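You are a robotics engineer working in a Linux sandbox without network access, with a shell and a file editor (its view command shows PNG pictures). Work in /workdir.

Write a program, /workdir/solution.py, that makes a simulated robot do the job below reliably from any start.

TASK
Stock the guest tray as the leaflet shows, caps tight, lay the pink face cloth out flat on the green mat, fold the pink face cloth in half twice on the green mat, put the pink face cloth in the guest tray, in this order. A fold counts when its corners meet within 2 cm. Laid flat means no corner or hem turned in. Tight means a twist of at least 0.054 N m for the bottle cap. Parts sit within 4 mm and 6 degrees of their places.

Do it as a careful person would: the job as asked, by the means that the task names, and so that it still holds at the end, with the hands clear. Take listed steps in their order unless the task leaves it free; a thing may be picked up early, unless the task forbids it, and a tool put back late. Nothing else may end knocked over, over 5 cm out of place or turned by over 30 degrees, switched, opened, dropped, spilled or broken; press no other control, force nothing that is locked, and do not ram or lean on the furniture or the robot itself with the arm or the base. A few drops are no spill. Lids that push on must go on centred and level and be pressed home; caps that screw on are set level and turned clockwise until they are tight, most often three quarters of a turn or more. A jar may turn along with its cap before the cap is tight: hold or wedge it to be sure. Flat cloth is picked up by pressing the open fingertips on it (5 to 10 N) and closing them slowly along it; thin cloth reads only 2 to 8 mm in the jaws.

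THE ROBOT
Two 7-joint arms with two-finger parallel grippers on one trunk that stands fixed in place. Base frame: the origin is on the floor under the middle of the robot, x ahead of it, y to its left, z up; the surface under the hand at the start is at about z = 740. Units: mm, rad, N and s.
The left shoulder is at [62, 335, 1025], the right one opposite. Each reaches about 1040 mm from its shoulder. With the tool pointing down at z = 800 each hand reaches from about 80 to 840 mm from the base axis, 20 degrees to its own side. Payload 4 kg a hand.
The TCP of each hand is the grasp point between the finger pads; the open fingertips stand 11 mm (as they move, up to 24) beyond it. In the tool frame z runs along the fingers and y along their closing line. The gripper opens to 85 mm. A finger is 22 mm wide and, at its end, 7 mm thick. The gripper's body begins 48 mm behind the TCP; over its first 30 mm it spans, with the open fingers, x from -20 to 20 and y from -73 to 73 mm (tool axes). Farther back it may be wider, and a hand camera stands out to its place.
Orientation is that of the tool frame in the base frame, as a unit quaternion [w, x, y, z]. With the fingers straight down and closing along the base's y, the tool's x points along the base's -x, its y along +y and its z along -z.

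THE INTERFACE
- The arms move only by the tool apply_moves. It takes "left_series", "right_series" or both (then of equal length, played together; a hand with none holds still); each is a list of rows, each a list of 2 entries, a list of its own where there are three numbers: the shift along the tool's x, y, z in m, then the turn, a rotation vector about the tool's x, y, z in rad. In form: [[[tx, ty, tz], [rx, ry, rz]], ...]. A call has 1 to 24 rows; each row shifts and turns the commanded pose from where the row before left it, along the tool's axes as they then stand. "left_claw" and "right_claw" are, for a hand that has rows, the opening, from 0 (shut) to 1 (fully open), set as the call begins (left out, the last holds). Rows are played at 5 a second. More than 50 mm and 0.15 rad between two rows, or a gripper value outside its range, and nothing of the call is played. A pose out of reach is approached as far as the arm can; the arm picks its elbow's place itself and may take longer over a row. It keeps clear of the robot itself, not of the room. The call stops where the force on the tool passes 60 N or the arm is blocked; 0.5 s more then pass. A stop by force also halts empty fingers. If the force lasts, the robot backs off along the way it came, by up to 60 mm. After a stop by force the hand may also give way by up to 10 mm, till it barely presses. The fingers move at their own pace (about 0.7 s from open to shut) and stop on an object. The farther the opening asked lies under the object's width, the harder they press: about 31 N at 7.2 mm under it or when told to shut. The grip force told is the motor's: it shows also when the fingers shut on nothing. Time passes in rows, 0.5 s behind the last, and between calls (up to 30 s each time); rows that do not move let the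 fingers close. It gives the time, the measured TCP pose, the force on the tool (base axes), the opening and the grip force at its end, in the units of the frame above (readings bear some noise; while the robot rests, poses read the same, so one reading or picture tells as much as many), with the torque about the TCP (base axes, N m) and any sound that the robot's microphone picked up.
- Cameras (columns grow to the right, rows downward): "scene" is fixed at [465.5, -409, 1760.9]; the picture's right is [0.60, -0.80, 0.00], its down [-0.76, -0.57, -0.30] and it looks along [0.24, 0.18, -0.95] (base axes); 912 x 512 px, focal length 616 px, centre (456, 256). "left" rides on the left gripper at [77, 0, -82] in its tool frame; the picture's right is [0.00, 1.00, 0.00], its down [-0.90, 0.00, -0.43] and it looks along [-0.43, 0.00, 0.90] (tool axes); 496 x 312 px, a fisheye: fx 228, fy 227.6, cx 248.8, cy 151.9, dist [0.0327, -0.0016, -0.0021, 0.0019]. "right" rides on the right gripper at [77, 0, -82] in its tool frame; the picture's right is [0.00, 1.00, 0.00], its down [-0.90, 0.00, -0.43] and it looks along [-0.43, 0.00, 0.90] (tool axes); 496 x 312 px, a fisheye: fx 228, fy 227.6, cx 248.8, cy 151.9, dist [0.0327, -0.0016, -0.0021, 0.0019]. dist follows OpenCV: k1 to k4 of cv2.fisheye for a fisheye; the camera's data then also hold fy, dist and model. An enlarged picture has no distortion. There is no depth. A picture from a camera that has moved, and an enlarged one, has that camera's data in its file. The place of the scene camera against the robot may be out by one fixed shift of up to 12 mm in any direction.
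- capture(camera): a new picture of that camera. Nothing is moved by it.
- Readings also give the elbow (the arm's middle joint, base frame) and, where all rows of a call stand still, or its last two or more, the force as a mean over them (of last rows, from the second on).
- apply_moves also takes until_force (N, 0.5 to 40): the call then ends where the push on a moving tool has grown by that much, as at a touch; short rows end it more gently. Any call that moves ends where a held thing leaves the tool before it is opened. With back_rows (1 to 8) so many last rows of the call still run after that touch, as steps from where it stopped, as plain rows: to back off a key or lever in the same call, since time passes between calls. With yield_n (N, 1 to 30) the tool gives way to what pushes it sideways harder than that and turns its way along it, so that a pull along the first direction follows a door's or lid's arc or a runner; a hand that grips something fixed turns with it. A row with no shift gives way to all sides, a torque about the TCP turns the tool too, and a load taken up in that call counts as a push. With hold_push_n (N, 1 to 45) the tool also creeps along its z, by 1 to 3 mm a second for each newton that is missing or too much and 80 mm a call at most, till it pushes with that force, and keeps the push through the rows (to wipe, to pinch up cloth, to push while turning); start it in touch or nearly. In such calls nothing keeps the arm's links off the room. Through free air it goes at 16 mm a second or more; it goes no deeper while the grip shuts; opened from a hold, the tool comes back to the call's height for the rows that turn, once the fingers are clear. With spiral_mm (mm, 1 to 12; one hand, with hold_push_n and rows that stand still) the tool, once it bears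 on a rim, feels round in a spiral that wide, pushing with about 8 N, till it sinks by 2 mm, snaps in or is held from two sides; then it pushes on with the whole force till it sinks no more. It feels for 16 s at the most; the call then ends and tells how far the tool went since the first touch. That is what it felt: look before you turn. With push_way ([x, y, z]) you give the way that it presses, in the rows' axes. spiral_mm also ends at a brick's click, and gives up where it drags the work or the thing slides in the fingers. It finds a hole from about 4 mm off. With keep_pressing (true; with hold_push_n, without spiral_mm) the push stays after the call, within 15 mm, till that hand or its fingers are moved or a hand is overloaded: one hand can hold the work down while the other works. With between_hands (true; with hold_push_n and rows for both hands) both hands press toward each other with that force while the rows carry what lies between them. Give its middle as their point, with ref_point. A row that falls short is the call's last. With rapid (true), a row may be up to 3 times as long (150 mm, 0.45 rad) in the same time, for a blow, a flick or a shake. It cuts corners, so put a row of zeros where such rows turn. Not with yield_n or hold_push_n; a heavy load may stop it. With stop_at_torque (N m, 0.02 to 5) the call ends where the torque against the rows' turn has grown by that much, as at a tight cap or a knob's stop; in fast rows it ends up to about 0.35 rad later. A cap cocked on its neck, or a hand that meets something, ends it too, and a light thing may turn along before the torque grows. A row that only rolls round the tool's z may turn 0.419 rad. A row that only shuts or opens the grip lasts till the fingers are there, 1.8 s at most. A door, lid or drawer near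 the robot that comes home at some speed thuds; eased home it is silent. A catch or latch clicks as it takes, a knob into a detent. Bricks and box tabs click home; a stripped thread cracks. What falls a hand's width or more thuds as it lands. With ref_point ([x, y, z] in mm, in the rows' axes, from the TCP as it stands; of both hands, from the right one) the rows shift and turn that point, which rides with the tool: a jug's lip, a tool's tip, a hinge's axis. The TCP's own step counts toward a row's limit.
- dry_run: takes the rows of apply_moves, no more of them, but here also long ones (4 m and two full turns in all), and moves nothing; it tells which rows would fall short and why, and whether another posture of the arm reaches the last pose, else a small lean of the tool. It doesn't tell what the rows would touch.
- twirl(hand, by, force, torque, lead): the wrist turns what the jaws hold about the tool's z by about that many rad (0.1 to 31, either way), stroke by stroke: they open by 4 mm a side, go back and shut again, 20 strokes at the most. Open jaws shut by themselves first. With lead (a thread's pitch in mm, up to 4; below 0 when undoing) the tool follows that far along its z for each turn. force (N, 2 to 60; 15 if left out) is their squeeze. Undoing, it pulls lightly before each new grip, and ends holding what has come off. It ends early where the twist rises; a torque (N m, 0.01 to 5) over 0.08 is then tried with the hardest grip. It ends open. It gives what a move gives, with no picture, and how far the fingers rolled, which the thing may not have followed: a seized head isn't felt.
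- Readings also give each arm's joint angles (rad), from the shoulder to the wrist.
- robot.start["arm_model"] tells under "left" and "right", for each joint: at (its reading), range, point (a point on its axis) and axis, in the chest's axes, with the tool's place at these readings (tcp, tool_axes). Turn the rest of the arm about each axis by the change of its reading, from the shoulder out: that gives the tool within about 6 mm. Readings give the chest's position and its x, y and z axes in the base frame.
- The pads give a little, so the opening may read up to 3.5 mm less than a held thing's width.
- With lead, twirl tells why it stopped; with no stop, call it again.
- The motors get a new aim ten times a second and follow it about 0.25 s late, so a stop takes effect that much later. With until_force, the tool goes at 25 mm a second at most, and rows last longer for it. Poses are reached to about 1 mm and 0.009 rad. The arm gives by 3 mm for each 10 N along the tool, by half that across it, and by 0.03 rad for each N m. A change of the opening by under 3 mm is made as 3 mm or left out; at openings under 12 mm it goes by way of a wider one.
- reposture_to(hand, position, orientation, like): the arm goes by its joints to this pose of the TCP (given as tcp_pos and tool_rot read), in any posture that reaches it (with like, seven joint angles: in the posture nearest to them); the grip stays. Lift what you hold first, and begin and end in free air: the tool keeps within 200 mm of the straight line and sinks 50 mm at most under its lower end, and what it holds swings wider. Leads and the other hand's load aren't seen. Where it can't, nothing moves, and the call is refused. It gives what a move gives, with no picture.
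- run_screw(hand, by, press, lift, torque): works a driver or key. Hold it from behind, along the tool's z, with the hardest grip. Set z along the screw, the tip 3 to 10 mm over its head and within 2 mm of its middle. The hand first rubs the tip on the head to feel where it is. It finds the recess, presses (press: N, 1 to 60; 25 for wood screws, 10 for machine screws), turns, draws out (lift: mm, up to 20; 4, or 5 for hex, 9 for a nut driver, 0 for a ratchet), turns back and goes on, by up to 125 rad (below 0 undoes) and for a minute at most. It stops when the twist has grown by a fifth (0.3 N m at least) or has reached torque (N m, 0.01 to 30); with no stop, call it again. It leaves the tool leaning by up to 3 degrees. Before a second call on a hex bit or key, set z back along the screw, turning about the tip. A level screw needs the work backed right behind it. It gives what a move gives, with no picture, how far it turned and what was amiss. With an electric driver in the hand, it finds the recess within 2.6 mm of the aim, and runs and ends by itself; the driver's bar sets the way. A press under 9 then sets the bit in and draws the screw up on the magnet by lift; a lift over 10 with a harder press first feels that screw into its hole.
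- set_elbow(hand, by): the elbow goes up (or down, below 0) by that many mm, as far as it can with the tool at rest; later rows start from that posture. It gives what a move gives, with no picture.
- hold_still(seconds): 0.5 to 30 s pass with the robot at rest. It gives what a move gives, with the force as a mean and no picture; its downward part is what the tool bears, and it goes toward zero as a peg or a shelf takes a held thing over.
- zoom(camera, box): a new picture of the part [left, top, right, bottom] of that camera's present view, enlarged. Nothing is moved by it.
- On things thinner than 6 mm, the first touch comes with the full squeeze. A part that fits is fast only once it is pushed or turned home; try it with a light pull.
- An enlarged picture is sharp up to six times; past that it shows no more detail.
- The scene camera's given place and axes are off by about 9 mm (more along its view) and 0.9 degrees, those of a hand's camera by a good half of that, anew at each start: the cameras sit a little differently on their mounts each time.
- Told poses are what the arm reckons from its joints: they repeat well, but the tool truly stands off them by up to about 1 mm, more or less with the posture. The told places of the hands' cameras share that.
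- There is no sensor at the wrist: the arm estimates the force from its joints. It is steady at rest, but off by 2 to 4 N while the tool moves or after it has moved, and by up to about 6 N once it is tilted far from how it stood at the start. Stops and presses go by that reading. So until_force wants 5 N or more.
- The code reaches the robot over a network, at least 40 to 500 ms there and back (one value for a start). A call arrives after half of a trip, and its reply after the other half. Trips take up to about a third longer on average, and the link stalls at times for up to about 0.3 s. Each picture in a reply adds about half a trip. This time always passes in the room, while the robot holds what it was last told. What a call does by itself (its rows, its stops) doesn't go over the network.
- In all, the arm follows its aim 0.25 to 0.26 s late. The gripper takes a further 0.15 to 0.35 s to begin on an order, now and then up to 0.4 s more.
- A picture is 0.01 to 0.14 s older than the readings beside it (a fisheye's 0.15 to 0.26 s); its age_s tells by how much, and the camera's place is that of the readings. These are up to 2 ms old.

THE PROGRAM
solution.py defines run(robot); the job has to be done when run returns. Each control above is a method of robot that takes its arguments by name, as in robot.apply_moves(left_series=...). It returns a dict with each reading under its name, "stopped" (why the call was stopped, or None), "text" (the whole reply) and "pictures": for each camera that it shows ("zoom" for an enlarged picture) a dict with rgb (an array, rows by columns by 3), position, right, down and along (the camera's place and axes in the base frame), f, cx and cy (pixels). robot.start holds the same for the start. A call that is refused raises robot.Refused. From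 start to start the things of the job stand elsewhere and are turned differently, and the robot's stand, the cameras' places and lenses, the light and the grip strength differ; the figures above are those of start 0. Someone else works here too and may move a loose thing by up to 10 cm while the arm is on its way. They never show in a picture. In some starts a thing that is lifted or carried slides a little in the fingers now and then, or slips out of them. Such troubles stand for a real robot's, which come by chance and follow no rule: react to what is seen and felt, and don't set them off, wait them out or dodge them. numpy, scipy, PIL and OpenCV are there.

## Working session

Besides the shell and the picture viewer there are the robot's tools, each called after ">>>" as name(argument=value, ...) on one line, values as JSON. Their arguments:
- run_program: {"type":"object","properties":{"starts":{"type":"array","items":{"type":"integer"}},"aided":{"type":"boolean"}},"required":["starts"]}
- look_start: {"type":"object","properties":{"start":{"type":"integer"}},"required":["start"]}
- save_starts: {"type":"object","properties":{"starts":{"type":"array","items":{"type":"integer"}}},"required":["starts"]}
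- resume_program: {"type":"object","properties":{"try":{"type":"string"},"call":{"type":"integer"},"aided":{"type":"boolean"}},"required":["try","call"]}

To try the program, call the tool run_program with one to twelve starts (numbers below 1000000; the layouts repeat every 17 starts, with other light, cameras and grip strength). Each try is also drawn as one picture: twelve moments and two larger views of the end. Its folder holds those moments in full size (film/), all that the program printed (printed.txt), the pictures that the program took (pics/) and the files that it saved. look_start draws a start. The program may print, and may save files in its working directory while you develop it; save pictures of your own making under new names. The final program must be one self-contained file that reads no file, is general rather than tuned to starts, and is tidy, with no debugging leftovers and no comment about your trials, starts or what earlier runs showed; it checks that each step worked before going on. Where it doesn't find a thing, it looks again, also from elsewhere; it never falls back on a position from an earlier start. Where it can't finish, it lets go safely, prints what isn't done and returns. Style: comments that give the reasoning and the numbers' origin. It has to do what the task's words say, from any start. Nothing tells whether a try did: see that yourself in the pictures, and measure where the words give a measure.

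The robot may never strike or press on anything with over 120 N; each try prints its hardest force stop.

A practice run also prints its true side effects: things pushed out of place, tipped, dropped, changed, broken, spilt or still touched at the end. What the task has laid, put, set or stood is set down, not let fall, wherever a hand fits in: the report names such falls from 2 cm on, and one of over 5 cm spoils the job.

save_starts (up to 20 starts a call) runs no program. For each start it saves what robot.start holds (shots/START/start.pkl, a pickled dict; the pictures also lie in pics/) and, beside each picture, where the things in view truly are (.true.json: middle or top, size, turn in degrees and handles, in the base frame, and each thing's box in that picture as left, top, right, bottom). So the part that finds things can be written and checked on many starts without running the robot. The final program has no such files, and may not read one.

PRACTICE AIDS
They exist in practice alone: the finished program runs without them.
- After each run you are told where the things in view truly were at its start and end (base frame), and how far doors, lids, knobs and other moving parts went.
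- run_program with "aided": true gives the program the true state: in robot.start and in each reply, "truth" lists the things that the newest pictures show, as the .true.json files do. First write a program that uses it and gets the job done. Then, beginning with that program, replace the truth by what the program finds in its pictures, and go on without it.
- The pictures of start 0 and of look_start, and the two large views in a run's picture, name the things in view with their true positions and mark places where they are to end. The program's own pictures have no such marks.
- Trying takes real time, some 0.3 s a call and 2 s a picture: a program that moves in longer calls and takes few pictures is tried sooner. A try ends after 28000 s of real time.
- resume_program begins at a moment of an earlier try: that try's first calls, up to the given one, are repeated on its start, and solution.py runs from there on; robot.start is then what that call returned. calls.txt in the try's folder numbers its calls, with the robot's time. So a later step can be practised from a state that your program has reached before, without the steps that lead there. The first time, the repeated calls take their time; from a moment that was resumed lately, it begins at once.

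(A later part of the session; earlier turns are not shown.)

View /tmp/m0.png

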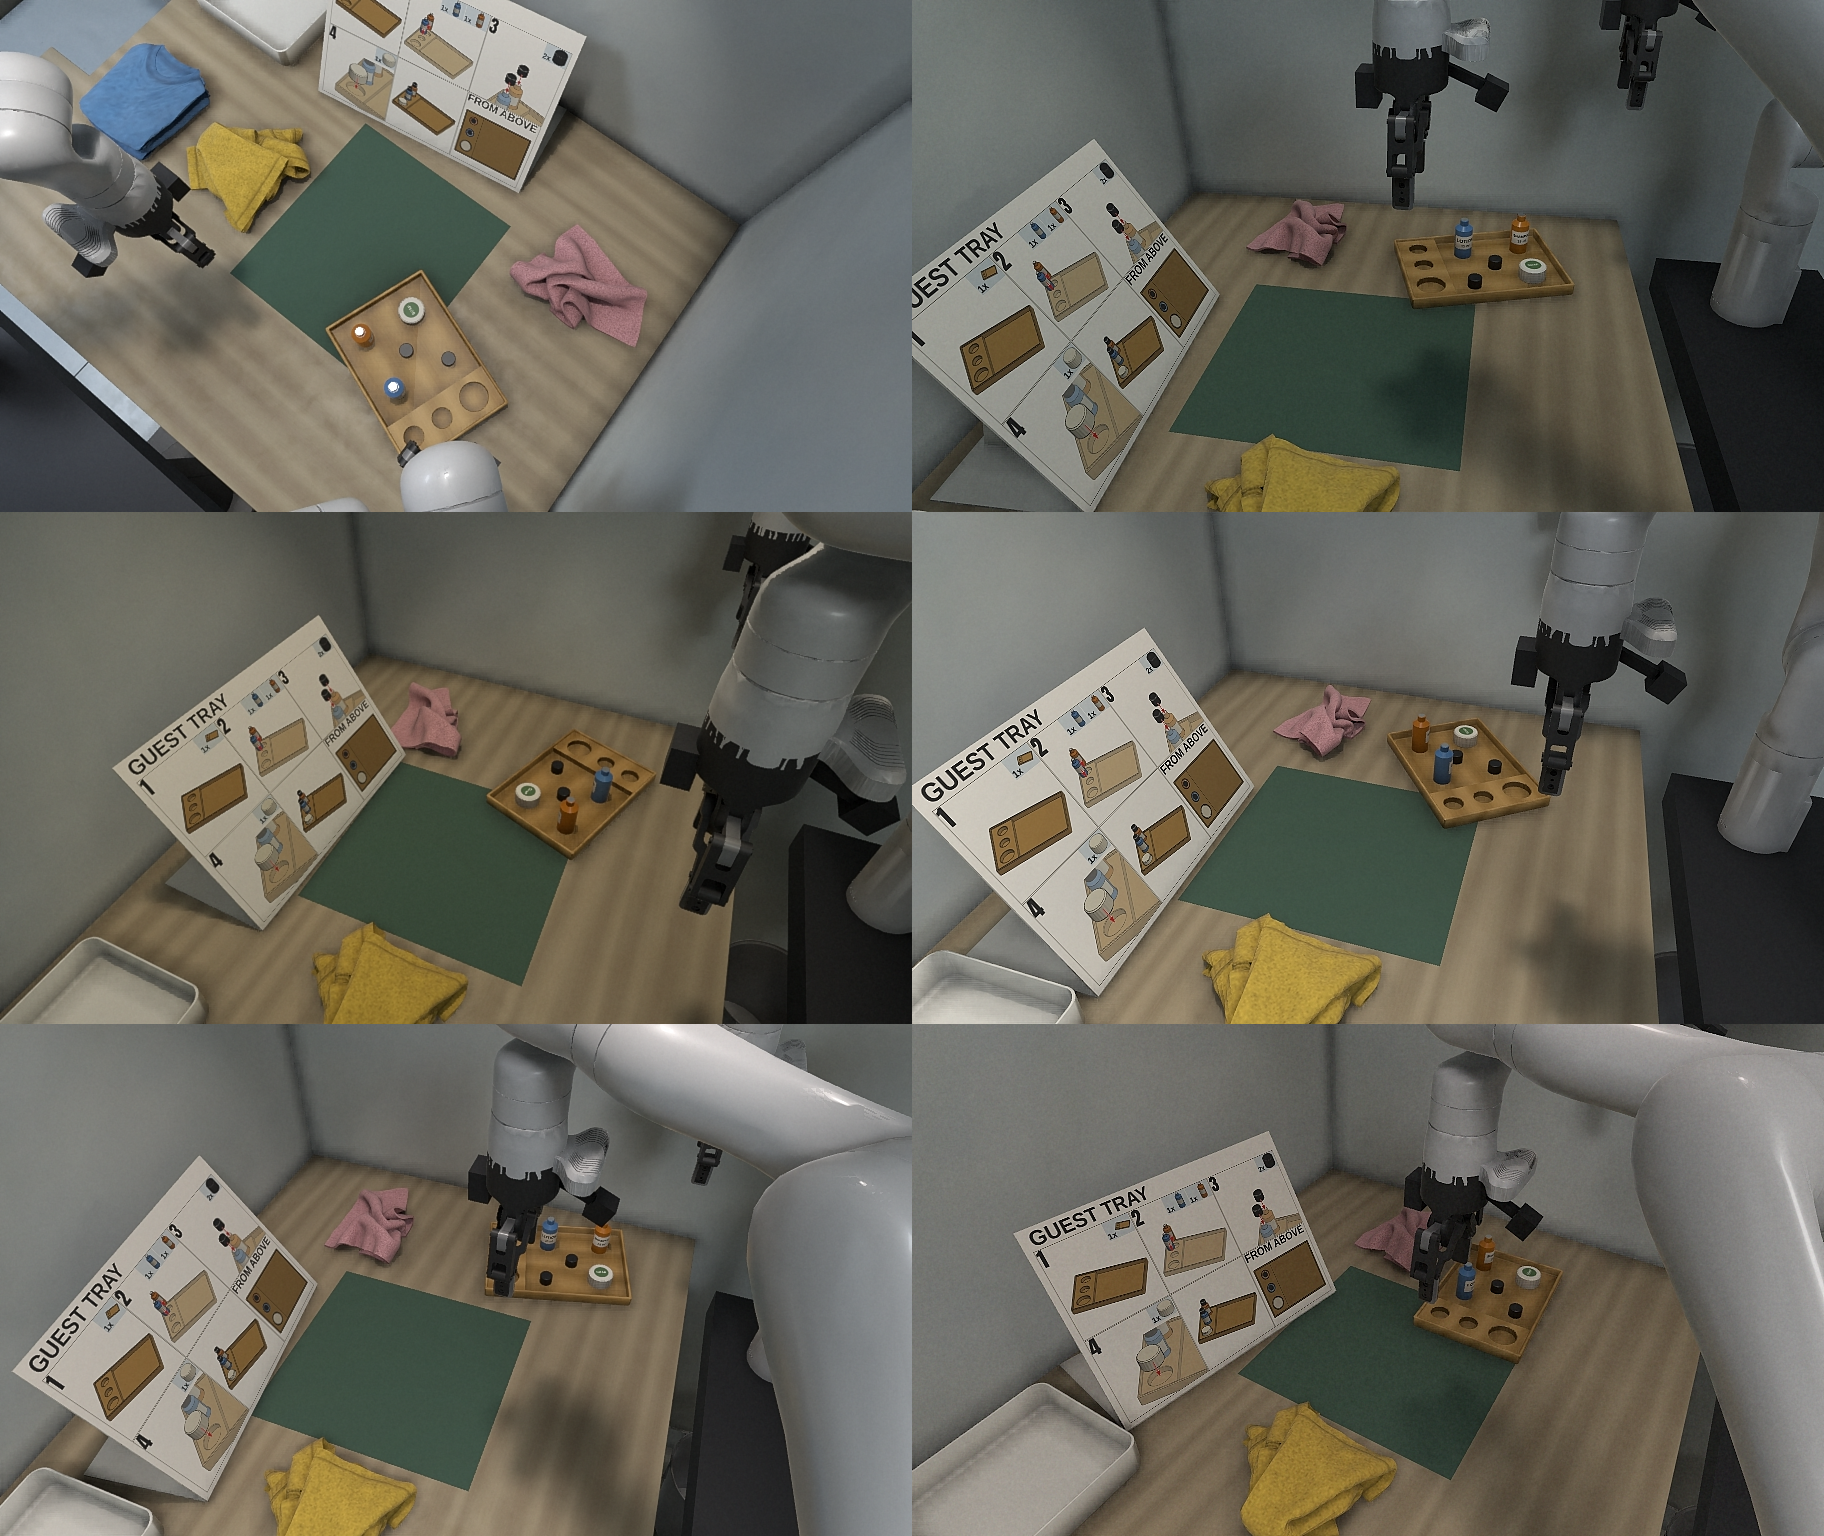

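View /tmp/m1.png

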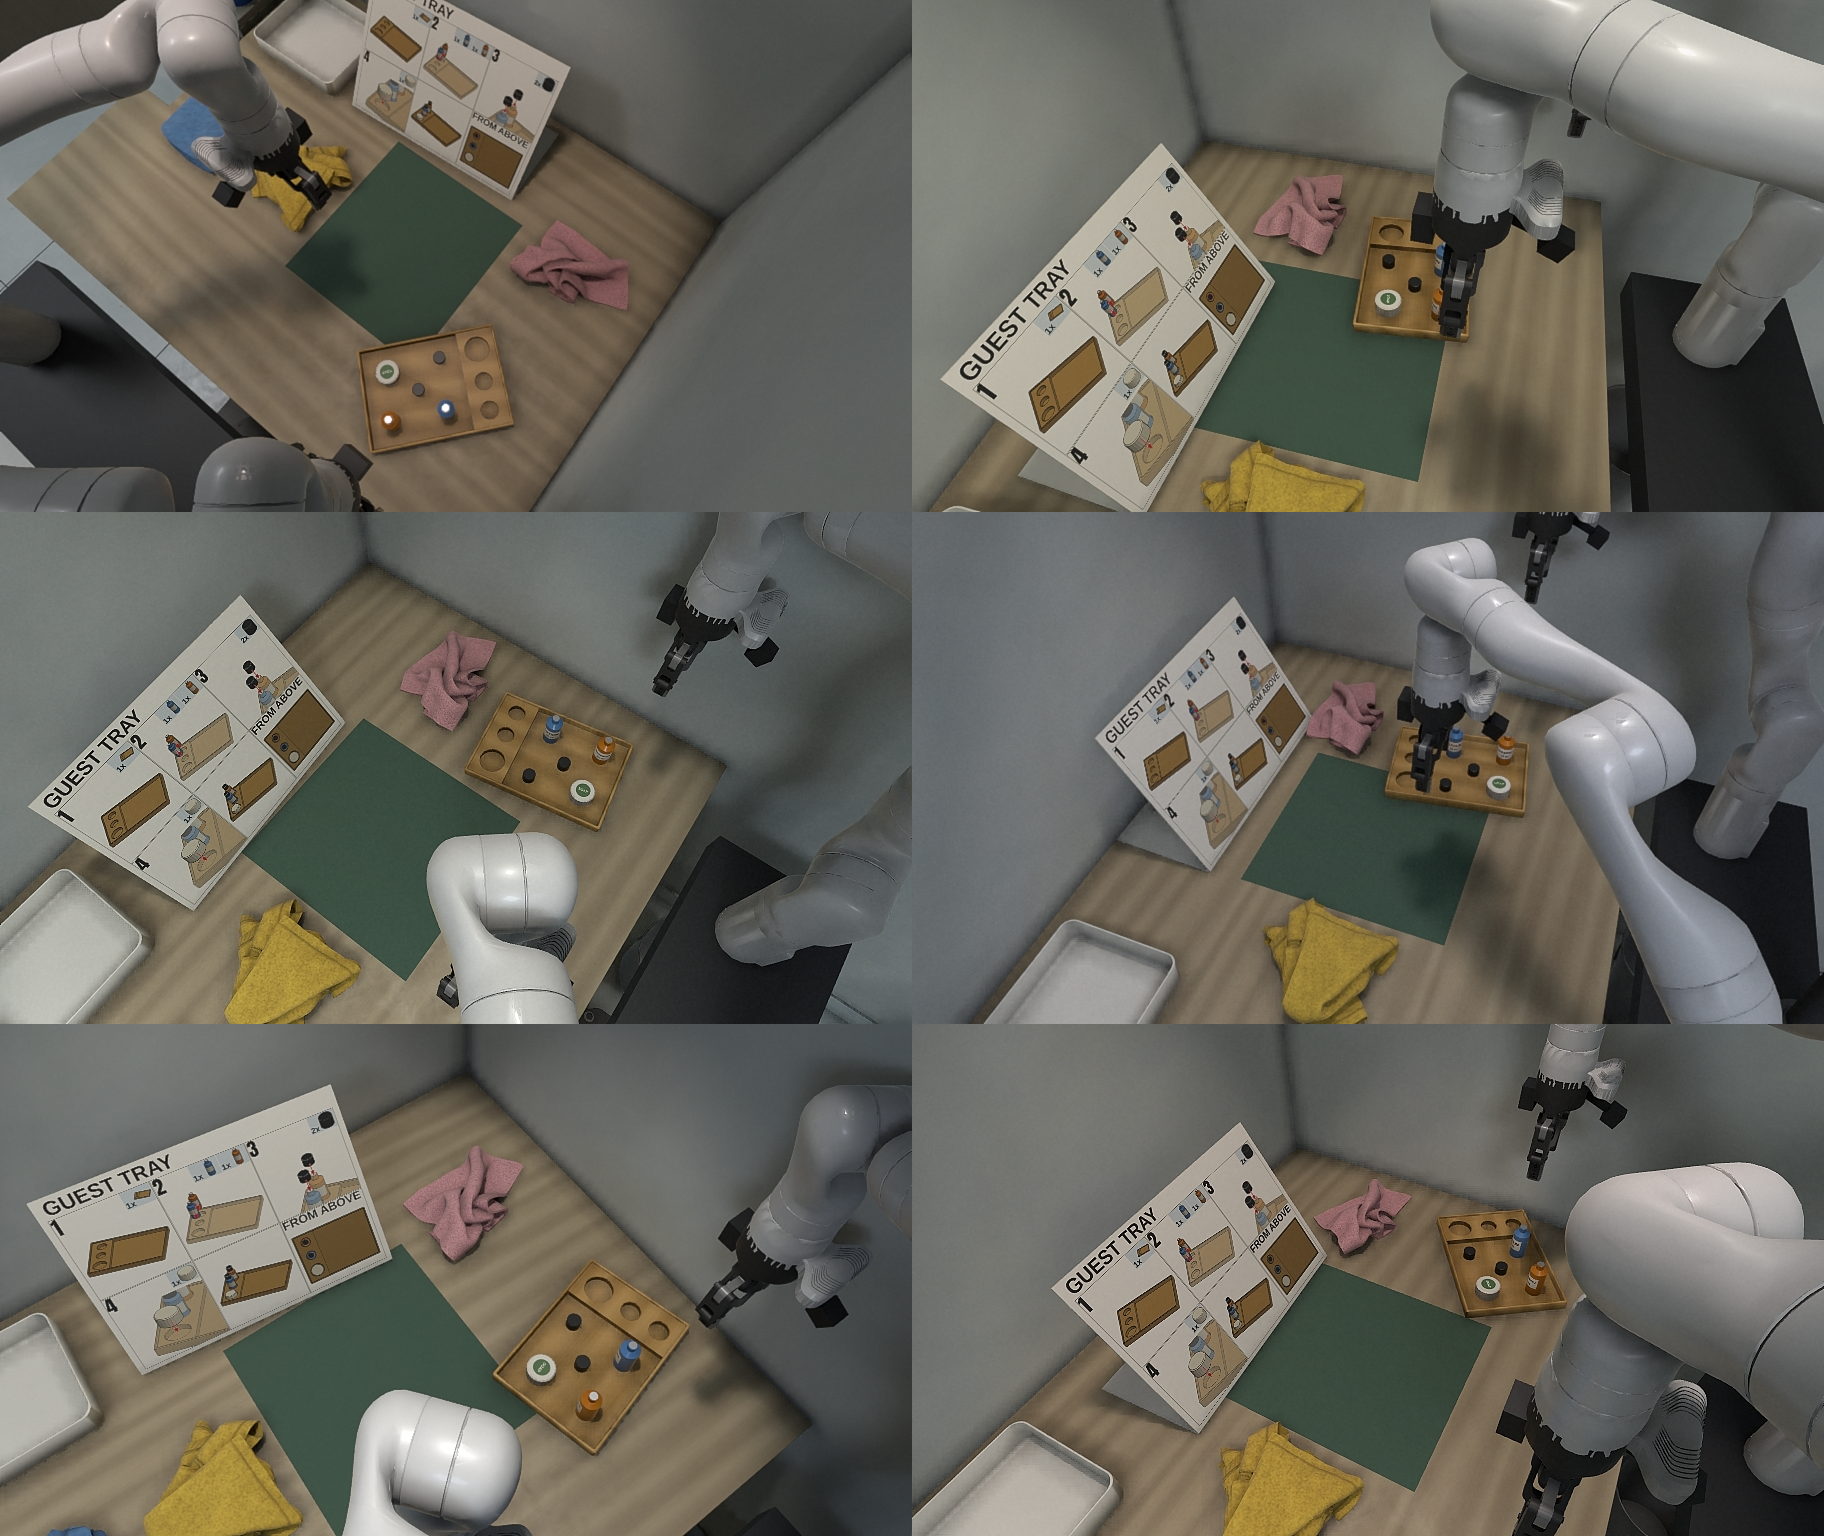

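View /tmp/m2.png

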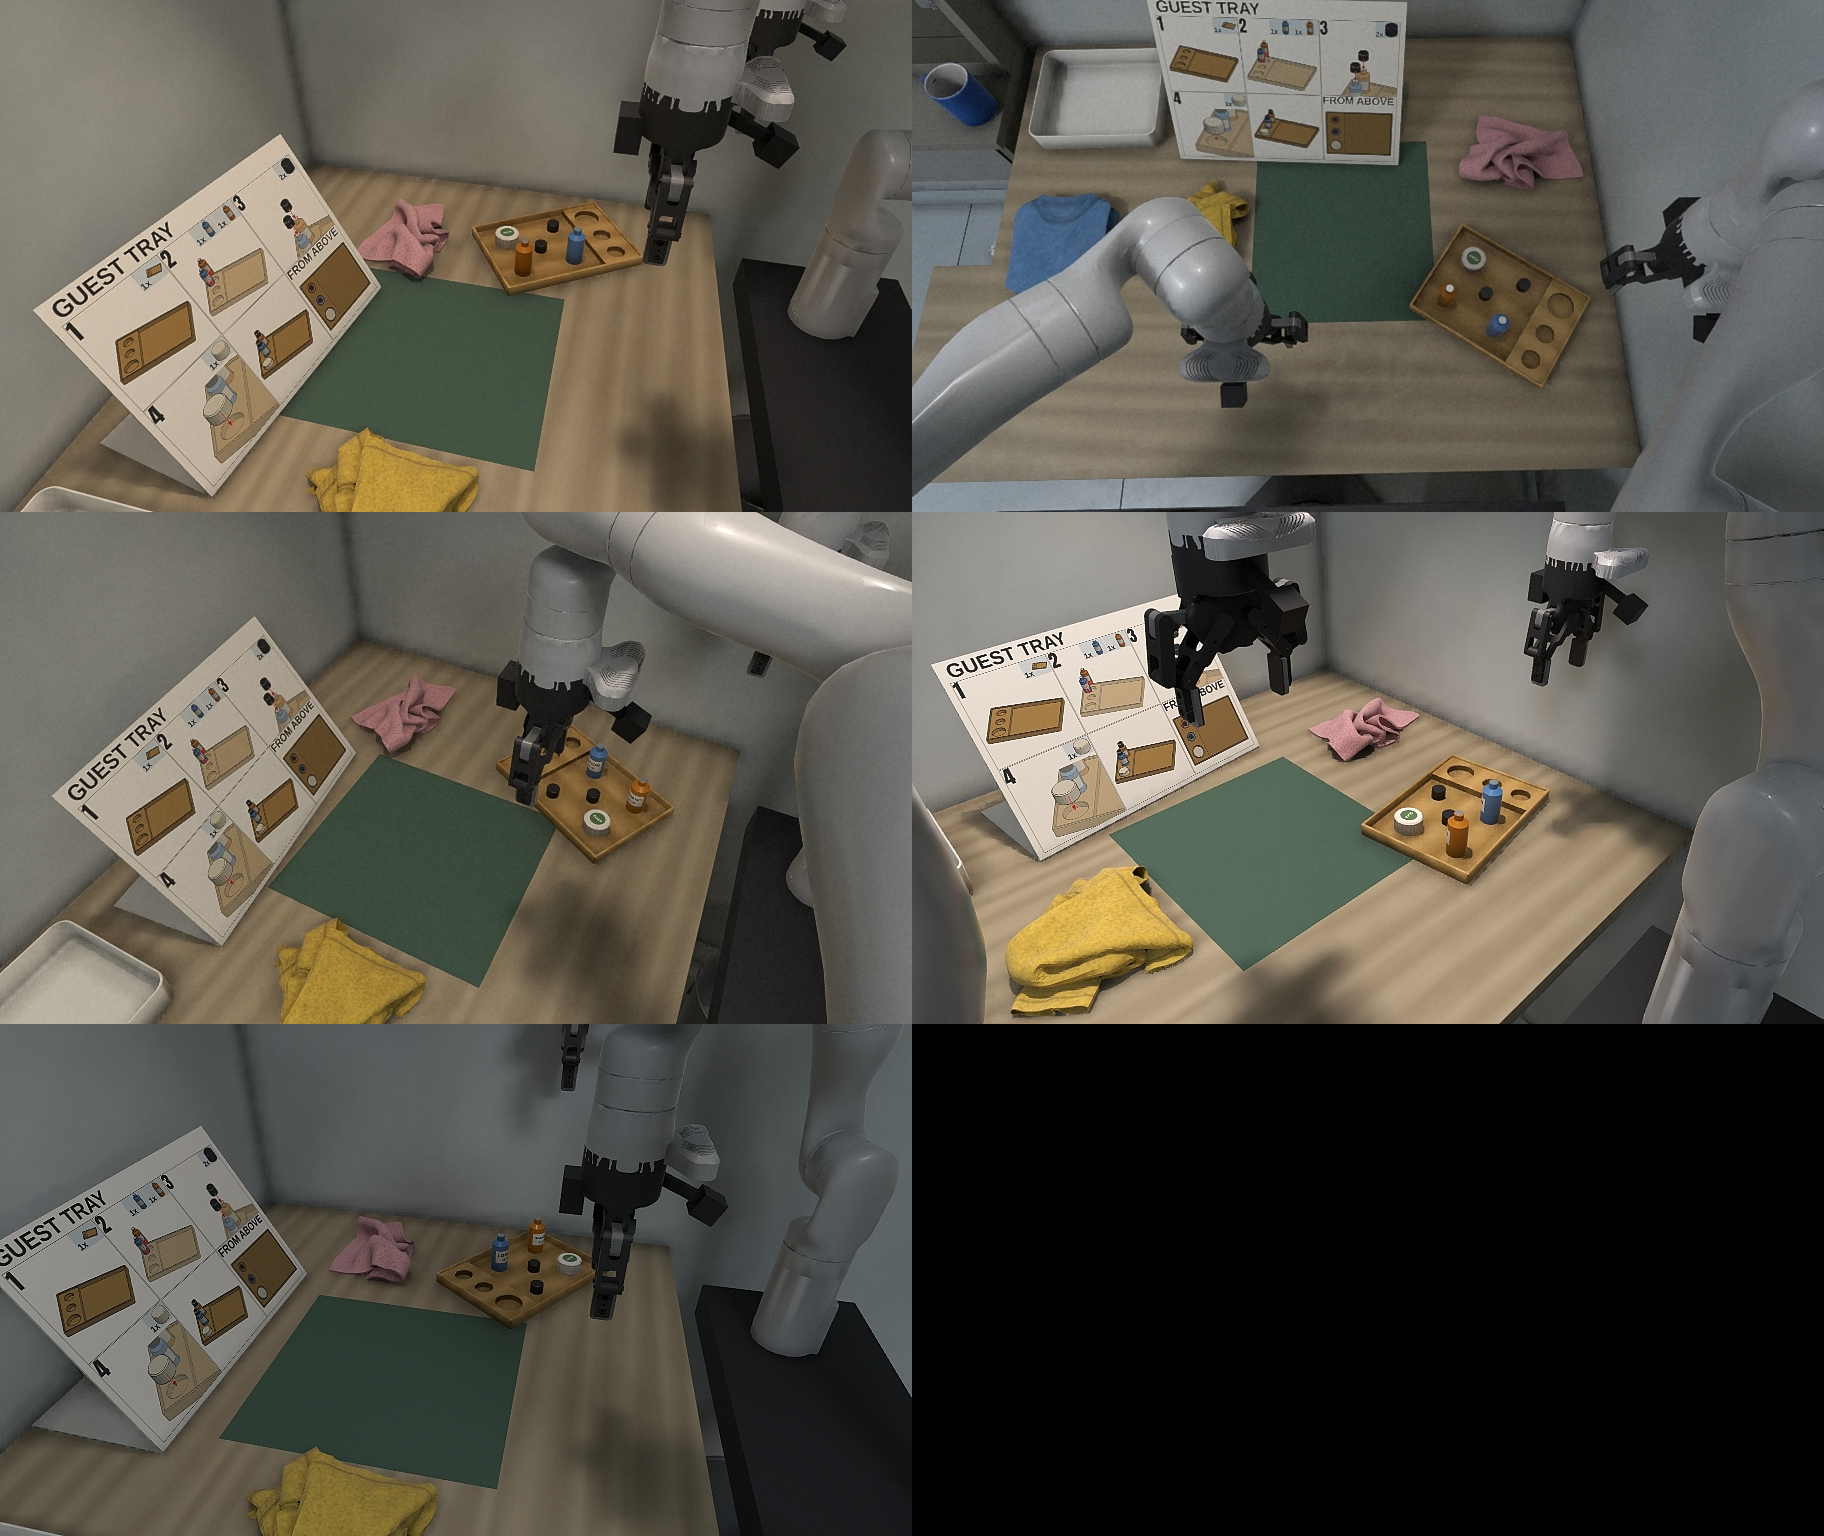

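```bash
cd /workdir; python3 -c "
import json,pickle,numpy as np
for i in range(17):
    s=pickle.load(open(f'shots/{i}/start.pkl','rb'))
    T={}
    for c in ['scene','left','right']:
        for t in json.load(open(f'shots/{i}/pics/000_{c}.true.json'))['things']:
            T.setdefault(t['name']+str(t.get('centre','')) ,t)
    print('==',i,'L',s['left_tcp_pos'],'R',s['right_tcp_pos'],'cam',s['pictures']['scene']['position'],s['pictures']['scene']['f'],'chest',s['chest position'], s['left_tool_rot'],s['right_tool_rot'])
    tr=[t for t in T.values() if t['name']=='guest tray'][0]
    a=np.radians(tr['yaw']);R=np.array([[np.cos(a),np.sin(a)],[-np.sin(a),np.cos(a)]])
    out=''
    for t in T.values():
        if t['name']=='guest tray': print('  tray',t['centre'],t['yaw'],t['size'])
        elif 'cloth' in t['name']: print('  cloth',t['centre'],t['own_corners'],t['top_z'],t['lies_open'])
        elif 'mat' in t['name']: print('  mat',t['top'],t['size'],t['yaw'])
        elif 'shirt' in t['name']: print('  ',t['name'],t['centre'],t.get('corners'))
        elif 'inside' in t['name']: pass
        else: out+=' '+t['name'][-12:]+str(np.round(R@(np.array(t['centre'])-tr['centre'])[:2]))
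    print(' ',out)
"
```

```text
== 0 L [459.4, 24.0, 983.1] R [433.4, -452.2, 984.8] cam [ 465.5 -409.  1760.9] 615.6 chest [-0.1, -0.0, 1025.0] [0.0, 0.0, 1.0, 0.0] [0.0, -0.001, 1.0, 0.001]
  tray [530.0, -300.0, 750.0] 70.0 [260.0, 186.0, 20.0]
  cloth [792.0, -425.0, 761.0] [[814.0, -353.0, 744.0], [739.0, -418.0, 743.0], [773.0, -565.0, 743.0], [892.0, -370.0, 744.0]] 798.0 0.33
  mat [640.0, -115.0, 740.0] [330.0, 360.0] -90.0
   yellow t-shirt [624.0, 154.0, 763.0] [[729.0, 148.0, 742.0], [583.0, 268.0, 745.0], [526.0, 78.0, 754.0], [680.0, 55.0, 763.0]]
   ampoo bottle[83. 47.] otion bottle[-16.  46.] round soap[ 79. -41.] bottle cap[28.  1.] bottle cap[-19. -50.]
== 1 L [538.8, -72.3, 1045.0] R [273.9, -369.5, 1059.9] cam [ 445.5  580.  1361.3] 660.6 chest [0.1, 0.1, 1024.8] [0.0, 0.0, 1.0, 0.0] [0.0, 0.001, 1.0, 0.0]
  tray [461.0, -379.0, 750.0] -162.0 [260.0, 186.0, 20.0]
  cloth [770.0, -436.0, 761.0] [[791.0, -364.0, 743.0], [716.0, -425.0, 743.0], [737.0, -574.0, 743.0], [875.0, -385.0, 744.0]] 798.0 0.35
  mat [640.0, -115.0, 740.0] [330.0, 360.0] -90.0
   yellow t-shirt [624.0, 155.0, 763.0] [[729.0, 148.0, 742.0], [583.0, 268.0, 745.0], [526.0, 78.0, 754.0], [680.0, 55.0, 763.0]]
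   ampoo bottle[83. 46.] otion bottle[-16.  46.] round soap[ 78. -41.] bottle cap[28.  0.] bottle cap[-20. -50.]
== 2 L [375.8, -2.3, 1083.8] R [362.0, -490.7, 1055.1] cam [ 441.7  353.6 1479.8] 561.6 chest [0.1, -0.1, 1024.7] [-0.001, 0.001, 1.0, 0.0] [0.0, 0.0, 1.0, 0.0]
  tray [545.0, -383.0, 750.0] 69.0 [260.0, 186.0, 20.0]
  cloth [850.0, -446.0, 763.0] [[855.0, -372.0, 745.0], [803.0, -455.0, 743.0], [880.0, -582.0, 743.0], [922.0, -366.0, 744.0]] 799.0 0.32
  mat [690.0, -165.0, 740.0] [330.0, 360.0] -90.0
   ampoo bottle[83. 47.] otion bottle[-17.  46.] round soap[ 78. -41.] bottle cap[28. -0.] bottle cap[-21. -50.]
== 3 L [375.8, -19.6, 1017.9] R [370.2, -519.1, 1072.4] cam [ 391.9  553.7 1384.9] 642.6 chest [0.0, 0.1, 1024.8] [0.0, 0.0, 1.0, 0.0] [0.0, 0.0, 1.0, 0.0]
  tray [508.0, -359.0, 750.0] -54.0 [260.0, 186.0, 20.0]
  cloth [772.0, -415.0, 762.0] [[813.0, -356.0, 746.0], [722.0, -398.0, 743.0], [730.0, -549.0, 743.0], [871.0, -377.0, 744.0]] 801.0 0.32
  mat [640.0, -115.0, 740.0] [330.0, 360.0] -90.0
   yellow t-shirt [624.0, 154.0, 763.0] [[729.0, 148.0, 742.0], [583.0, 268.0, 745.0], [526.0, 78.0, 754.0], [680.0, 55.0, 763.0]]
   ampoo bottle[83. 45.] otion bottle[-16.  46.] round soap[ 77. -41.] bottle cap[28. -1.] bottle cap[-21. -51.]
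== 4 L [452.8, -79.7, 1074.5] R [267.0, -374.1, 1063.9] cam [ 348.   421.1 1553.7] 612.0 chest [-0.0, 0.1, 1024.9] [0.0, 0.0, 1.0, 0.0] [0.0, 0.0, 1.0, 0.0]
  tray [453.0, -431.0, 750.0] -165.0 [260.0, 186.0, 20.0]
  cloth [808.0, -403.0, 760.0] [[818.0, -329.0, 743.0], [752.0, -403.0, 743.0], [808.0, -546.0, 743.0], [891.0, -325.0, 744.0]] 798.0 0.35
  mat [640.0, -115.0, 740.0] [330.0, 360.0] -90.0
   yellow t-shirt [624.0, 155.0, 763.0] [[729.0, 148.0, 742.0], [583.0, 268.0, 745.0], [526.0, 78.0, 754.0], [680.0, 55.0, 763.0]]
   ampoo bottle[83. 45.] otion bottle[-16.  46.] round soap[ 78. -42.] bottle cap[28. -0.] bottle cap[-21. -50.]
== 5 L [536.2, -88.6, 993.3] R [437.1, -560.6, 1087.4] cam [ 330.3  440.  1431.6] 603.8 chest [0.0, -0.2, 1024.9] [0.0, 0.0, 1.0, 0.0] [0.001, 0.001, 1.0, 0.0]
  tray [552.0, -374.0, 750.0] -89.0 [260.0, 186.0, 20.0]
  cloth [756.0, -453.0, 760.0] [[775.0, -377.0, 747.0], [700.0, -442.0, 743.0], [732.0, -596.0, 743.0], [850.0, -390.0, 744.0]] 798.0 0.35
  mat [640.0, -165.0, 740.0] [330.0, 360.0] -90.0
   yellow t-shirt [624.0, 104.0, 763.0] [[729.0, 98.0, 742.0], [583.0, 218.0, 745.0], [526.0, 28.0, 754.0], [680.0, 5.0, 763.0]]
   ampoo bottle[82. 47.] otion bottle[-17.  45.] round soap[ 77. -41.] bottle cap[28. -0.] bottle cap[-20. -51.] tray leaflet[-309.  385.]
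== 6 L [542.6, -30.6, 1061.4] R [278.3, -366.0, 1076.3] cam [ 390.8 -465.6 1786.9] 550.6 chest [-0.0, 0.0, 1025.0] [0.0, 0.0, 1.0, 0.0] [0.0, 0.0, 1.0, -0.001]
  tray [454.0, -337.0, 750.0] 139.0 [260.0, 186.0, 20.0]
  cloth [787.0, -401.0, 762.0] [[798.0, -322.0, 744.0], [735.0, -400.0, 743.0], [794.0, -541.0, 743.0], [870.0, -330.0, 744.0]] 800.0 0.32
  mat [640.0, -115.0, 740.0] [330.0, 360.0] -90.0
   yellow t-shirt [624.0, 155.0, 763.0] [[729.0, 148.0, 742.0], [583.0, 268.0, 745.0], [526.0, 78.0, 754.0], [680.0, 55.0, 763.0]]
   ampoo bottle[83. 45.] otion bottle[-16.  46.] round soap[ 78. -42.] bottle cap[28. -1.] bottle cap[-20. -50.]
== 7 L [451.4, -86.1, 1036.3] R [326.2, -504.0, 1016.1] cam [ 451.9  347.  1541. ] 590.3 chest [-0.0, -0.0, 1024.7] [0.0, 0.001, 1.0, 0.0] [-0.001, 0.0, 1.0, 0.0]
  tray [532.0, -358.0, 750.0] 97.0 [260.0, 186.0, 20.0]
  cloth [756.0, -453.0, 760.0] [[775.0, -377.0, 747.0], [700.0, -442.0, 743.0], [732.0, -596.0, 743.0], [850.0, -390.0, 744.0]] 798.0 0.35
  mat [640.0, -165.0, 740.0] [330.0, 360.0] -90.0
   yellow t-shirt [624.0, 104.0, 763.0] [[729.0, 98.0, 742.0], [583.0, 218.0, 745.0], [526.0, 28.0, 754.0], [680.0, 5.0, 763.0]]
   ampoo bottle[83. 45.] otion bottle[-15.  46.] round soap[ 77. -42.] bottle cap[28. -0.] bottle cap[-20. -50.]
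== 8 L [375.9, -21.4, 1000.0] R [373.7, -503.4, 1024.2] cam [ 328.    81.2 1740.8] 593.4 chest [0.3, -0.1, 1024.9] [0.0, 0.0, 1.0, 0.0] [0.0, 0.0, 1.0, 0.0]
  tray [483.0, -411.0, 750.0] -170.0 [260.0, 186.0, 20.0]
  cloth [725.0, -435.0, 761.0] [[733.0, -355.0, 743.0], [670.0, -432.0, 743.0], [713.0, -575.0, 743.0], [801.0, -370.0, 744.0]] 799.0 0.34
  mat [640.0, -115.0, 740.0] [330.0, 360.0] -90.0
   yellow t-shirt [624.0, 155.0, 763.0] [[729.0, 148.0, 742.0], [583.0, 268.0, 745.0], [526.0, 78.0, 754.0], [680.0, 55.0, 763.0]]
   ampoo bottle[83. 45.] otion bottle[-16.  46.] round soap[ 78. -42.] bottle cap[27. -1.] bottle cap[-21. -50.]
== 9 L [536.9, -83.2, 994.2] R [476.0, -472.5, 1087.1] cam [ 365.2  620.6 1729.8] 703.4 chest [0.0, 0.1, 1025.0] [0.001, -0.001, 1.0, -0.001] [0.0, 0.0, 1.0, 0.0]
  tray [541.0, -324.0, 750.0] -171.0 [260.0, 186.0, 20.0]
  cloth [789.0, -379.0, 762.0] [[808.0, -309.0, 743.0], [733.0, -378.0, 743.0], [788.0, -521.0, 743.0], [858.0, -311.0, 749.0]] 801.0 0.33
  mat [640.0, -115.0, 740.0] [330.0, 360.0] -90.0
   yellow t-shirt [624.0, 154.0, 763.0] [[729.0, 148.0, 742.0], [583.0, 268.0, 745.0], [526.0, 78.0, 754.0], [680.0, 55.0, 763.0]]
   ampoo bottle[83. 47.] otion bottle[-16.  46.] round soap[ 79. -41.] bottle cap[28.  1.] bottle cap[-20. -49.]
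== 10 L [373.0, -52.0, 992.4] R [385.4, -494.8, 987.4] cam [ 291.4   -2.1 1744.4] 703.4 chest [0.1, -0.1, 1024.9] [0.001, 0.001, 1.0, 0.0] [0.0, 0.0, 1.0, 0.0]
  tray [485.0, -407.0, 750.0] 104.0 [260.0, 186.0, 20.0]
  cloth [806.0, -405.0, 762.0] [[806.0, -327.0, 746.0], [753.0, -410.0, 743.0], [825.0, -544.0, 743.0], [881.0, -325.0, 744.0]] 799.0 0.33
  mat [640.0, -115.0, 740.0] [330.0, 360.0] -90.0
   yellow t-shirt [624.0, 155.0, 763.0] [[729.0, 148.0, 742.0], [583.0, 268.0, 745.0], [526.0, 78.0, 754.0], [680.0, 55.0, 763.0]]
   ampoo bottle[83. 46.] otion bottle[-16.  46.] round soap[ 79. -40.] bottle cap[28.  0.] bottle cap[-20. -50.]
== 11 L [376.0, -3.0, 1013.1] R [520.4, -543.3, 990.7] cam [ 414.5  256.6 1512.9] 553.1 chest [0.2, 0.2, 1024.8] [0.0, 0.0, 1.0, 0.0] [0.0, 0.0, 1.0, 0.0]
  tray [555.0, -536.0, 750.0] 124.0 [260.0, 186.0, 20.0]
  cloth [838.0, -513.0, 762.0] [[884.0, -456.0, 745.0], [790.0, -488.0, 743.0], [785.0, -643.0, 743.0], [941.0, -484.0, 744.0]] 800.0 0.33
  mat [690.0, -215.0, 740.0] [330.0, 360.0] -90.0
   yellow t-shirt [674.0, 54.0, 763.0] [[779.0, 48.0, 742.0], [633.0, 168.0, 745.0], [576.0, -22.0, 754.0], [730.0, -45.0, 763.0]]
   ampoo bottle[82. 47.] otion bottle[-16.  46.] round soap[ 78. -40.] bottle cap[28.  0.] bottle cap[-19. -50.]
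== 12 L [374.8, -32.3, 1083.9] R [255.4, -382.2, 1055.3] cam [ 446.3  493.4 1444.7] 609.5 chest [-0.1, -0.0, 1024.9] [0.0, 0.0, 1.0, 0.0] [0.0, 0.0, 1.0, 0.0]
  tray [495.0, -411.0, 750.0] 33.0 [260.0, 186.0, 20.0]
  cloth [752.0, -358.0, 761.0] [[778.0, -286.0, 745.0], [699.0, -349.0, 743.0], [731.0, -499.0, 743.0], [849.0, -303.0, 744.0]] 798.0 0.34
  mat [640.0, -115.0, 740.0] [330.0, 360.0] -90.0
   yellow t-shirt [624.0, 155.0, 763.0] [[729.0, 148.0, 742.0], [583.0, 268.0, 745.0], [526.0, 78.0, 754.0], [680.0, 55.0, 763.0]]
   ampoo bottle[83. 45.] otion bottle[-16.  46.] round soap[ 78. -42.] bottle cap[27.  0.] bottle cap[-20. -50.]
== 13 L [376.8, -9.1, 996.7] R [416.2, -493.5, 1086.9] cam [ 215.5 -166.3 1757.8] 592.7 chest [-0.0, 0.1, 1024.7] [0.0, -0.001, 1.0, 0.0] [0.0, 0.001, 1.0, 0.0]
  tray [487.0, -390.0, 750.0] 56.0 [260.0, 186.0, 20.0]
  cloth [771.0, -438.0, 761.0] [[801.0, -369.0, 745.0], [718.0, -425.0, 743.0], [734.0, -575.0, 743.0], [873.0, -388.0, 744.0]] 798.0 0.34
  mat [640.0, -115.0, 740.0] [330.0, 360.0] -90.0
   yellow t-shirt [624.0, 154.0, 763.0] [[729.0, 148.0, 742.0], [583.0, 268.0, 745.0], [526.0, 78.0, 754.0], [680.0, 55.0, 763.0]]
   ampoo bottle[83. 46.] otion bottle[-16.  46.] round soap[ 78. -41.] bottle cap[27.  0.] bottle cap[-20. -49.]
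== 14 L [452.9, -79.0, 1051.1] R [265.6, -375.0, 1086.7] cam [ 316.6  399.  1544.1] 597.1 chest [-0.1, -0.1, 1024.8] [0.0, 0.0, 1.0, 0.0] [0.0, 0.0, 1.0, -0.001]
  tray [450.0, -359.0, 750.0] 151.0 [260.0, 186.0, 20.0]
  cloth [819.0, -380.0, 762.0] [[859.0, -324.0, 743.0], [769.0, -362.0, 743.0], [776.0, -517.0, 743.0], [925.0, -341.0, 744.0]] 799.0 0.33
  mat [640.0, -115.0, 740.0] [330.0, 360.0] -90.0
   yellow t-shirt [624.0, 155.0, 763.0] [[729.0, 148.0, 742.0], [583.0, 268.0, 745.0], [526.0, 78.0, 754.0], [680.0, 55.0, 763.0]]
   ampoo bottle[83. 46.] otion bottle[-15.  46.] round soap[ 78. -41.] bottle cap[29. -0.] bottle cap[-20. -50.]
== 15 L [452.3, -83.6, 1087.0] R [397.9, -552.0, 993.0] cam [  -2.8  203.3 1349.6] 643.1 chest [-0.0, 0.1, 1024.7] [0.0, 0.0, 1.0, 0.0] [0.0, -0.002, 1.0, 0.0]
  tray [482.0, -468.0, 750.0] 98.0 [260.0, 186.0, 20.0]
  cloth [772.0, -533.0, 761.0] [[790.0, -457.0, 749.0], [716.0, -523.0, 743.0], [752.0, -673.0, 743.0], [860.0, -473.0, 745.0]] 799.0 0.34
  mat [640.0, -215.0, 740.0] [330.0, 360.0] -90.0
   yellow t-shirt [624.0, 54.0, 763.0] [[729.0, 48.0, 742.0], [583.0, 168.0, 745.0], [526.0, -22.0, 754.0], [680.0, -45.0, 763.0]]
   ampoo bottle[82. 47.] otion bottle[-16.  46.] round soap[ 78. -40.] bottle cap[28.  0.] bottle cap[-19. -50.]
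== 16 L [375.0, -32.7, 992.0] R [441.0, -479.5, 1086.9] cam [ 433.8  505.6 1339.7] 599.1 chest [-0.1, -0.1, 1024.8] [0.0, 0.0, 1.0, 0.001] [0.0, 0.0, 1.0, 0.0]
  tray [482.0, -415.0, 750.0] -126.0 [260.0, 186.0, 20.0]
  cloth [748.0, -421.0, 762.0] [[758.0, -341.0, 744.0], [696.0, -420.0, 743.0], [755.0, -561.0, 743.0], [831.0, -352.0, 744.0]] 799.0 0.33
  mat [640.0, -115.0, 740.0] [330.0, 360.0] -90.0
   yellow t-shirt [624.0, 154.0, 763.0] [[729.0, 148.0, 742.0], [583.0, 268.0, 745.0], [526.0, 78.0, 754.0], [680.0, 55.0, 763.0]]
   ampoo bottle[83. 46.] otion bottle[-15.  46.] round soap[ 78. -41.] bottle cap[29. -0.] bottle cap[-21. -50.]
```

>>> look_start(start=13)

```text
clock: 0.0
left_tcp_pos: [376.8, -9.1, 996.7]
left_tool_rot: [0.0, -0.001, 1.0, 0.0]
left_force: [0.0, 0.0, 0.0]
left_torque: [0.0, 0.0, 0.0]
left_gripper_width: 85.2
left_grip_force: 0.1
left_joint angles: [0.773, 0.412, -0.065, 1.499, 0.026, 1.232, 2.299]
left_elbow: [184.2, 217.0, 1411.0]
right_tcp_pos: [416.2, -493.5, 1086.9]
right_tool_rot: [0.0, 0.001, 1.0, 0.0]
right_force: [0.0, 0.0, 0.0]
right_torque: [0.0, 0.0, 0.0]
right_gripper_width: 85.2
right_grip_force: 0.0
right_joint angles: [0.138, 0.216, 0.728, 1.529, -0.145, 1.45, -2.546]
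right_elbow: [154.0, -323.9, 1435.0]
chest position: [-0.0, 0.1, 1024.7]
chest axes: [[1.0, -0.0002, 0.0], [0.0002, 1.0, 0.0], [0.0, 0.0, 1.0]]
pictures: runs/002_start13/pics/000_scene.png, runs/002_start13/pics/000_right.png, runs/002_start13/pics/000_left.png
```

View /workdir/runs/002_start13/pics/000_scene.png

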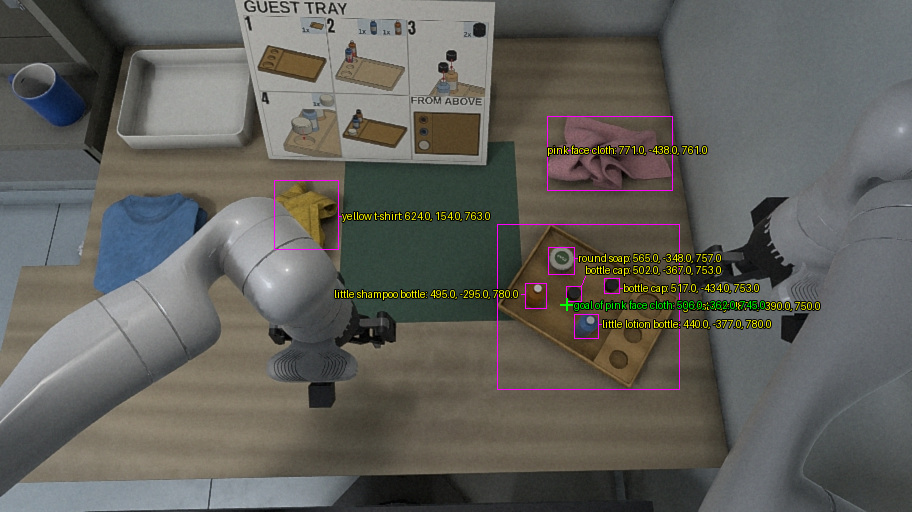

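```bash
cd /workdir; cat shots/5/pics/*true.json | python3 -c "
import sys,re
s=sys.stdin.read()
i=s.find('leaflet');print(s[i-20:i+400])"
cat > solution.py <<'E'
import numpy as np, time
from PIL import Image
def run(robot):
    print([k for k in dir(robot) if not k.startswith('_')])
    print(robot.start.get('truth'))
    t=time.time()
    r=robot.zoom(camera='scene', box=[230,0,510,170])
    print({k:v for k,v in r.items() if k!='pictures'})
    print({k:(v if k!='rgb' else v.shape) for k,v in r['pictures']['zoom'].items()})
    r=robot.zoom(camera='scene', box=[390,90,500,170])
    r=robot.zoom(camera='scene', box=[490,220,690,390])
    r=robot.zoom(camera='scene', box=[540,105,680,200])
    r=robot.zoom(camera='right', box=[200,60,450,260])
    print({k:(v if k!='rgb' else v.shape) for k,v in r['pictures']['zoom'].items()})
    r=robot.capture(camera='right')
    print({k:v for k,v in r.items() if k!='pictures'})
    r=robot.apply_moves(right_series=[[[-0.03,0.0,0.0],[0,0,0]]]*4, right_claw=1.0)
    print({k:v for k,v in r.items() if k!='pictures'}, list(r.get('pictures',{})))
    r=robot.dry_run(right_series=[[[-0.6,0.0,0.2],[0,0,0]]])
    print({k:v for k,v in r.items() if k!='pictures'}, list(r.get('pictures',{})))
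    r=robot.hold_still(seconds=0.5)
    print({k:v for k,v in r.items() if k!='pictures'}, list(r.get('pictures',{})))
    print(time.time()-t)
E
```

```text
"name": "guest tray leaflet", "centre": [932.0, -58.0, 873.0], "size": [420.0, 193.0, 265.0], "yaw": -101.0, "tilt": 0, "foot_top_z": [740.0, 1005.0], "box": [150, 225, 368, 319]}]}{"time_s": 0.0, "things": [{"name": "guest tray", "centre": [552.0, -374.0, 750.0], "size": [260.0, 186.0, 20.0], "yaw": -89.0, "tilt": 0, "foot_top_z": [740.0, 760.0], "box": [276, 99, 399, 188]}, {"name": "little shampoo bottle", "centre
```

>>> run_program(starts=[13], aided=true)

```text
start 13: the program ran to its end; ended at 4 s after 9 calls; force stops 0; side effects: none; picture: runs/003_start13/film.png
truly, at the start (base frame, mm): guest tray middle [487.0, -390.0, 750.0], turned 56.0 degrees; little shampoo bottle middle [495.0, -295.0, 780.0], turned 56.0 degrees; little lotion bottle middle [440.0, -377.0, 780.0], turned 56.0 degrees; round soap middle [565.0, -348.0, 757.0], turned 56.0 degrees; bottle cap middle [502.0, -367.0, 753.0], turned 56.0 degrees; bottle cap middle [517.0, -434.0, 753.0], turned 56.0 degrees; pink face cloth middle [771.0, -438.0, 761.0], its own corners [[801.0, -369.0, 745.0], [718.0, -425.0, 743.0], [734.0, -575.0, 743.0], [873.0, -388.0, 744.0]], 34% lying open; green mat top [640.0, -115.0, 740.0], turned -90.0 degrees; guest tray inside top [506.0, -362.0, 745.0], turned 56.0 degrees; yellow t-shirt middle [624.0, 154.0, 763.0], its own corners (two of the hem, then the upper outer ends) [[535.0, 135.0, 742.0], [605.0, 76.0, 755.0], [679.0, 67.0, 751.0], [589.0, 256.0, 741.0]], the middle of its top edge [731.0, 122.0, 754.0], 24% lying open
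truly, at the end (base frame, mm): guest tray middle [487.0, -390.0, 750.0], turned 56.0 degrees; little shampoo bottle middle [495.0, -295.0, 780.0], turned 56.0 degrees; little lotion bottle middle [440.0, -377.0, 780.0], turned 56.0 degrees; round soap middle [565.0, -348.0, 757.0], turned 56.0 degrees; bottle cap middle [502.0, -367.0, 753.0], turned 56.0 degrees; bottle cap middle [517.0, -434.0, 753.0], turned 56.0 degrees; pink face cloth middle [771.0, -438.0, 761.0], its own corners [[801.0, -369.0, 745.0], [718.0, -425.0, 743.0], [734.0, -575.0, 743.0], [873.0, -388.0, 744.0]], 34% lying open; green mat top [640.0, -115.0, 740.0], turned -90.0 degrees; guest tray inside top [506.0, -362.0, 745.0], turned 56.0 degrees; yellow t-shirt middle [624.0, 154.0, 763.0], its own corners (two of the hem, then the upper outer ends) [[535.0, 135.0, 742.0], [605.0, 76.0, 755.0], [679.0, 67.0, 751.0], [589.0, 256.0, 741.0]], the middle of its top edge [731.0, 122.0, 754.0], 24% lying open
001, 1.0, 0.0], 'left_force': [0.3, 0.2, 0.2], 'left_mean force': [0.31, 0.24, 0.17], 'left_torque': [-0.05, 0.09, 0.02], 'left_gripper_width': 85.2, 'left_grip_force': 0.1, 'left_joint angles': [0.773, 0.412, -0.065, 1.499, 0.026, 1.232, 2.299], 'left_elbow': [183.8, 216.8, 1410.1], 'right_tcp_pos': [536.6, -493.6, 1087.2], 'right_tool_rot': [0.0, 0.001, 1.0, 0.0], 'right_force': [-0.7, -3.7, -0.1], 'right_mean force': [-0.67, -3.71, -0.26], 'right_torque': [0.52, -0.22, 0.12], 'right_gripper_width': 85.2, 'right_grip_force': 0.1, 'right_joint angles': [0.04, 0.51, 0.689, 1.134, -0.316, 1.597, -2.569], 'right_elbow': [268.9, -327.9, 1390.1], 'chest position': [-0.0, 0.1, 1024.7], 'chest axes': [[1.0, 0.0, 0.0], [0.0, 1.0, 0.0], [0.0, 0.0, 1.0]], 'truth': [{'name': 'guest tray', 'centre':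 [487.0, -390.0, 750.0], 'size': [260.0, 186.0, 20.0], 'yaw': 56.0, 'tilt': 0, 'foot_top_z': [740.0, 760.0]}, {'name': 'little shampoo bottle', 'centre': [495.0, -295.0, 780.0], 'size': [30.0, 30.0, 70.0], 'yaw': 56.0, 'tilt': 0, 'foot_top_z': [745.0, 815.0]}, {'name': 'little lotion bottle', 'centre': [440.0, -377.0, 780.0], 'size': [30.0, 30.0, 70.0], 'yaw': 56.0, 'tilt': 0, 'foot_top_z': [745.0, 815.0]}, {'name': 'round soap', 'centre': [565.0, -348.0, 757.0], 'size': [44.0, 44.0, 24.0], 'yaw': 56.0, 'tilt': 0, 'foot_top_z': [745.0, 769.0]}, {'name': 'bottle cap', 'centre': [502.0, -367.0, 753.0], 'size': [23.0, 23.0, 17.0], 'yaw': 56.0, 'tilt': 0, 'foot_top_z': [745.0, 762.0]}, {'name': 'bottle cap', 'centre': [517.0, -434.0, 753.0], 'size': [23.0, 23.0, 17.0], 'yaw': 56.0, 'tilt': 0, 'foot_top_z': [745.0, 762.0]}, {'name': 'pink face cloth', 'centre': [771.0, -438.0, 761.0], 'corners': [[873.0, -388.0, 744.0], [738.0, -339.0, 755.0], [734.0, -575.0, 743.0], [820.0, -548.0, 762.0]], 'top_z': 798.0, 'own_corners': [[801.0, -369.0, 745.0], [718.0, -425.0, 743.0], [734.0, -575.0, 743.0], [873.0, -388.0, 744.0]], 'lies_open': 0.34}, {'name': 'green mat', 'top': [640.0, -115.0, 740.0], 'size': [330.0, 360.0], 'yaw': -90.0}, {'name': 'guest tray inside', 'top': [506.0, -362.0, 745.0], 'size': [178.0, 172.0], 'yaw': 56.0}, {'name': 'yellow t-shirt', 'centre': [624.0, 154.0, 763.0], 'corners': [[729.0, 148.0, 742.0], [583.0, 268.0, 745.0], [526.0, 78.0, 754.0], [680.0, 55.0, 763.0]], 'top_z': 800.0, 'own_corners': [[535.0, 135.0, 742.0], [605.0, 76.0, 755.0], [679.0, 67.0, 751.0], [589.0, 256.0, 741.0]], 'lies_open': 0.24, 'neck': [731.0, 122.0, 754.0]}]} []
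8.477555990219116
```

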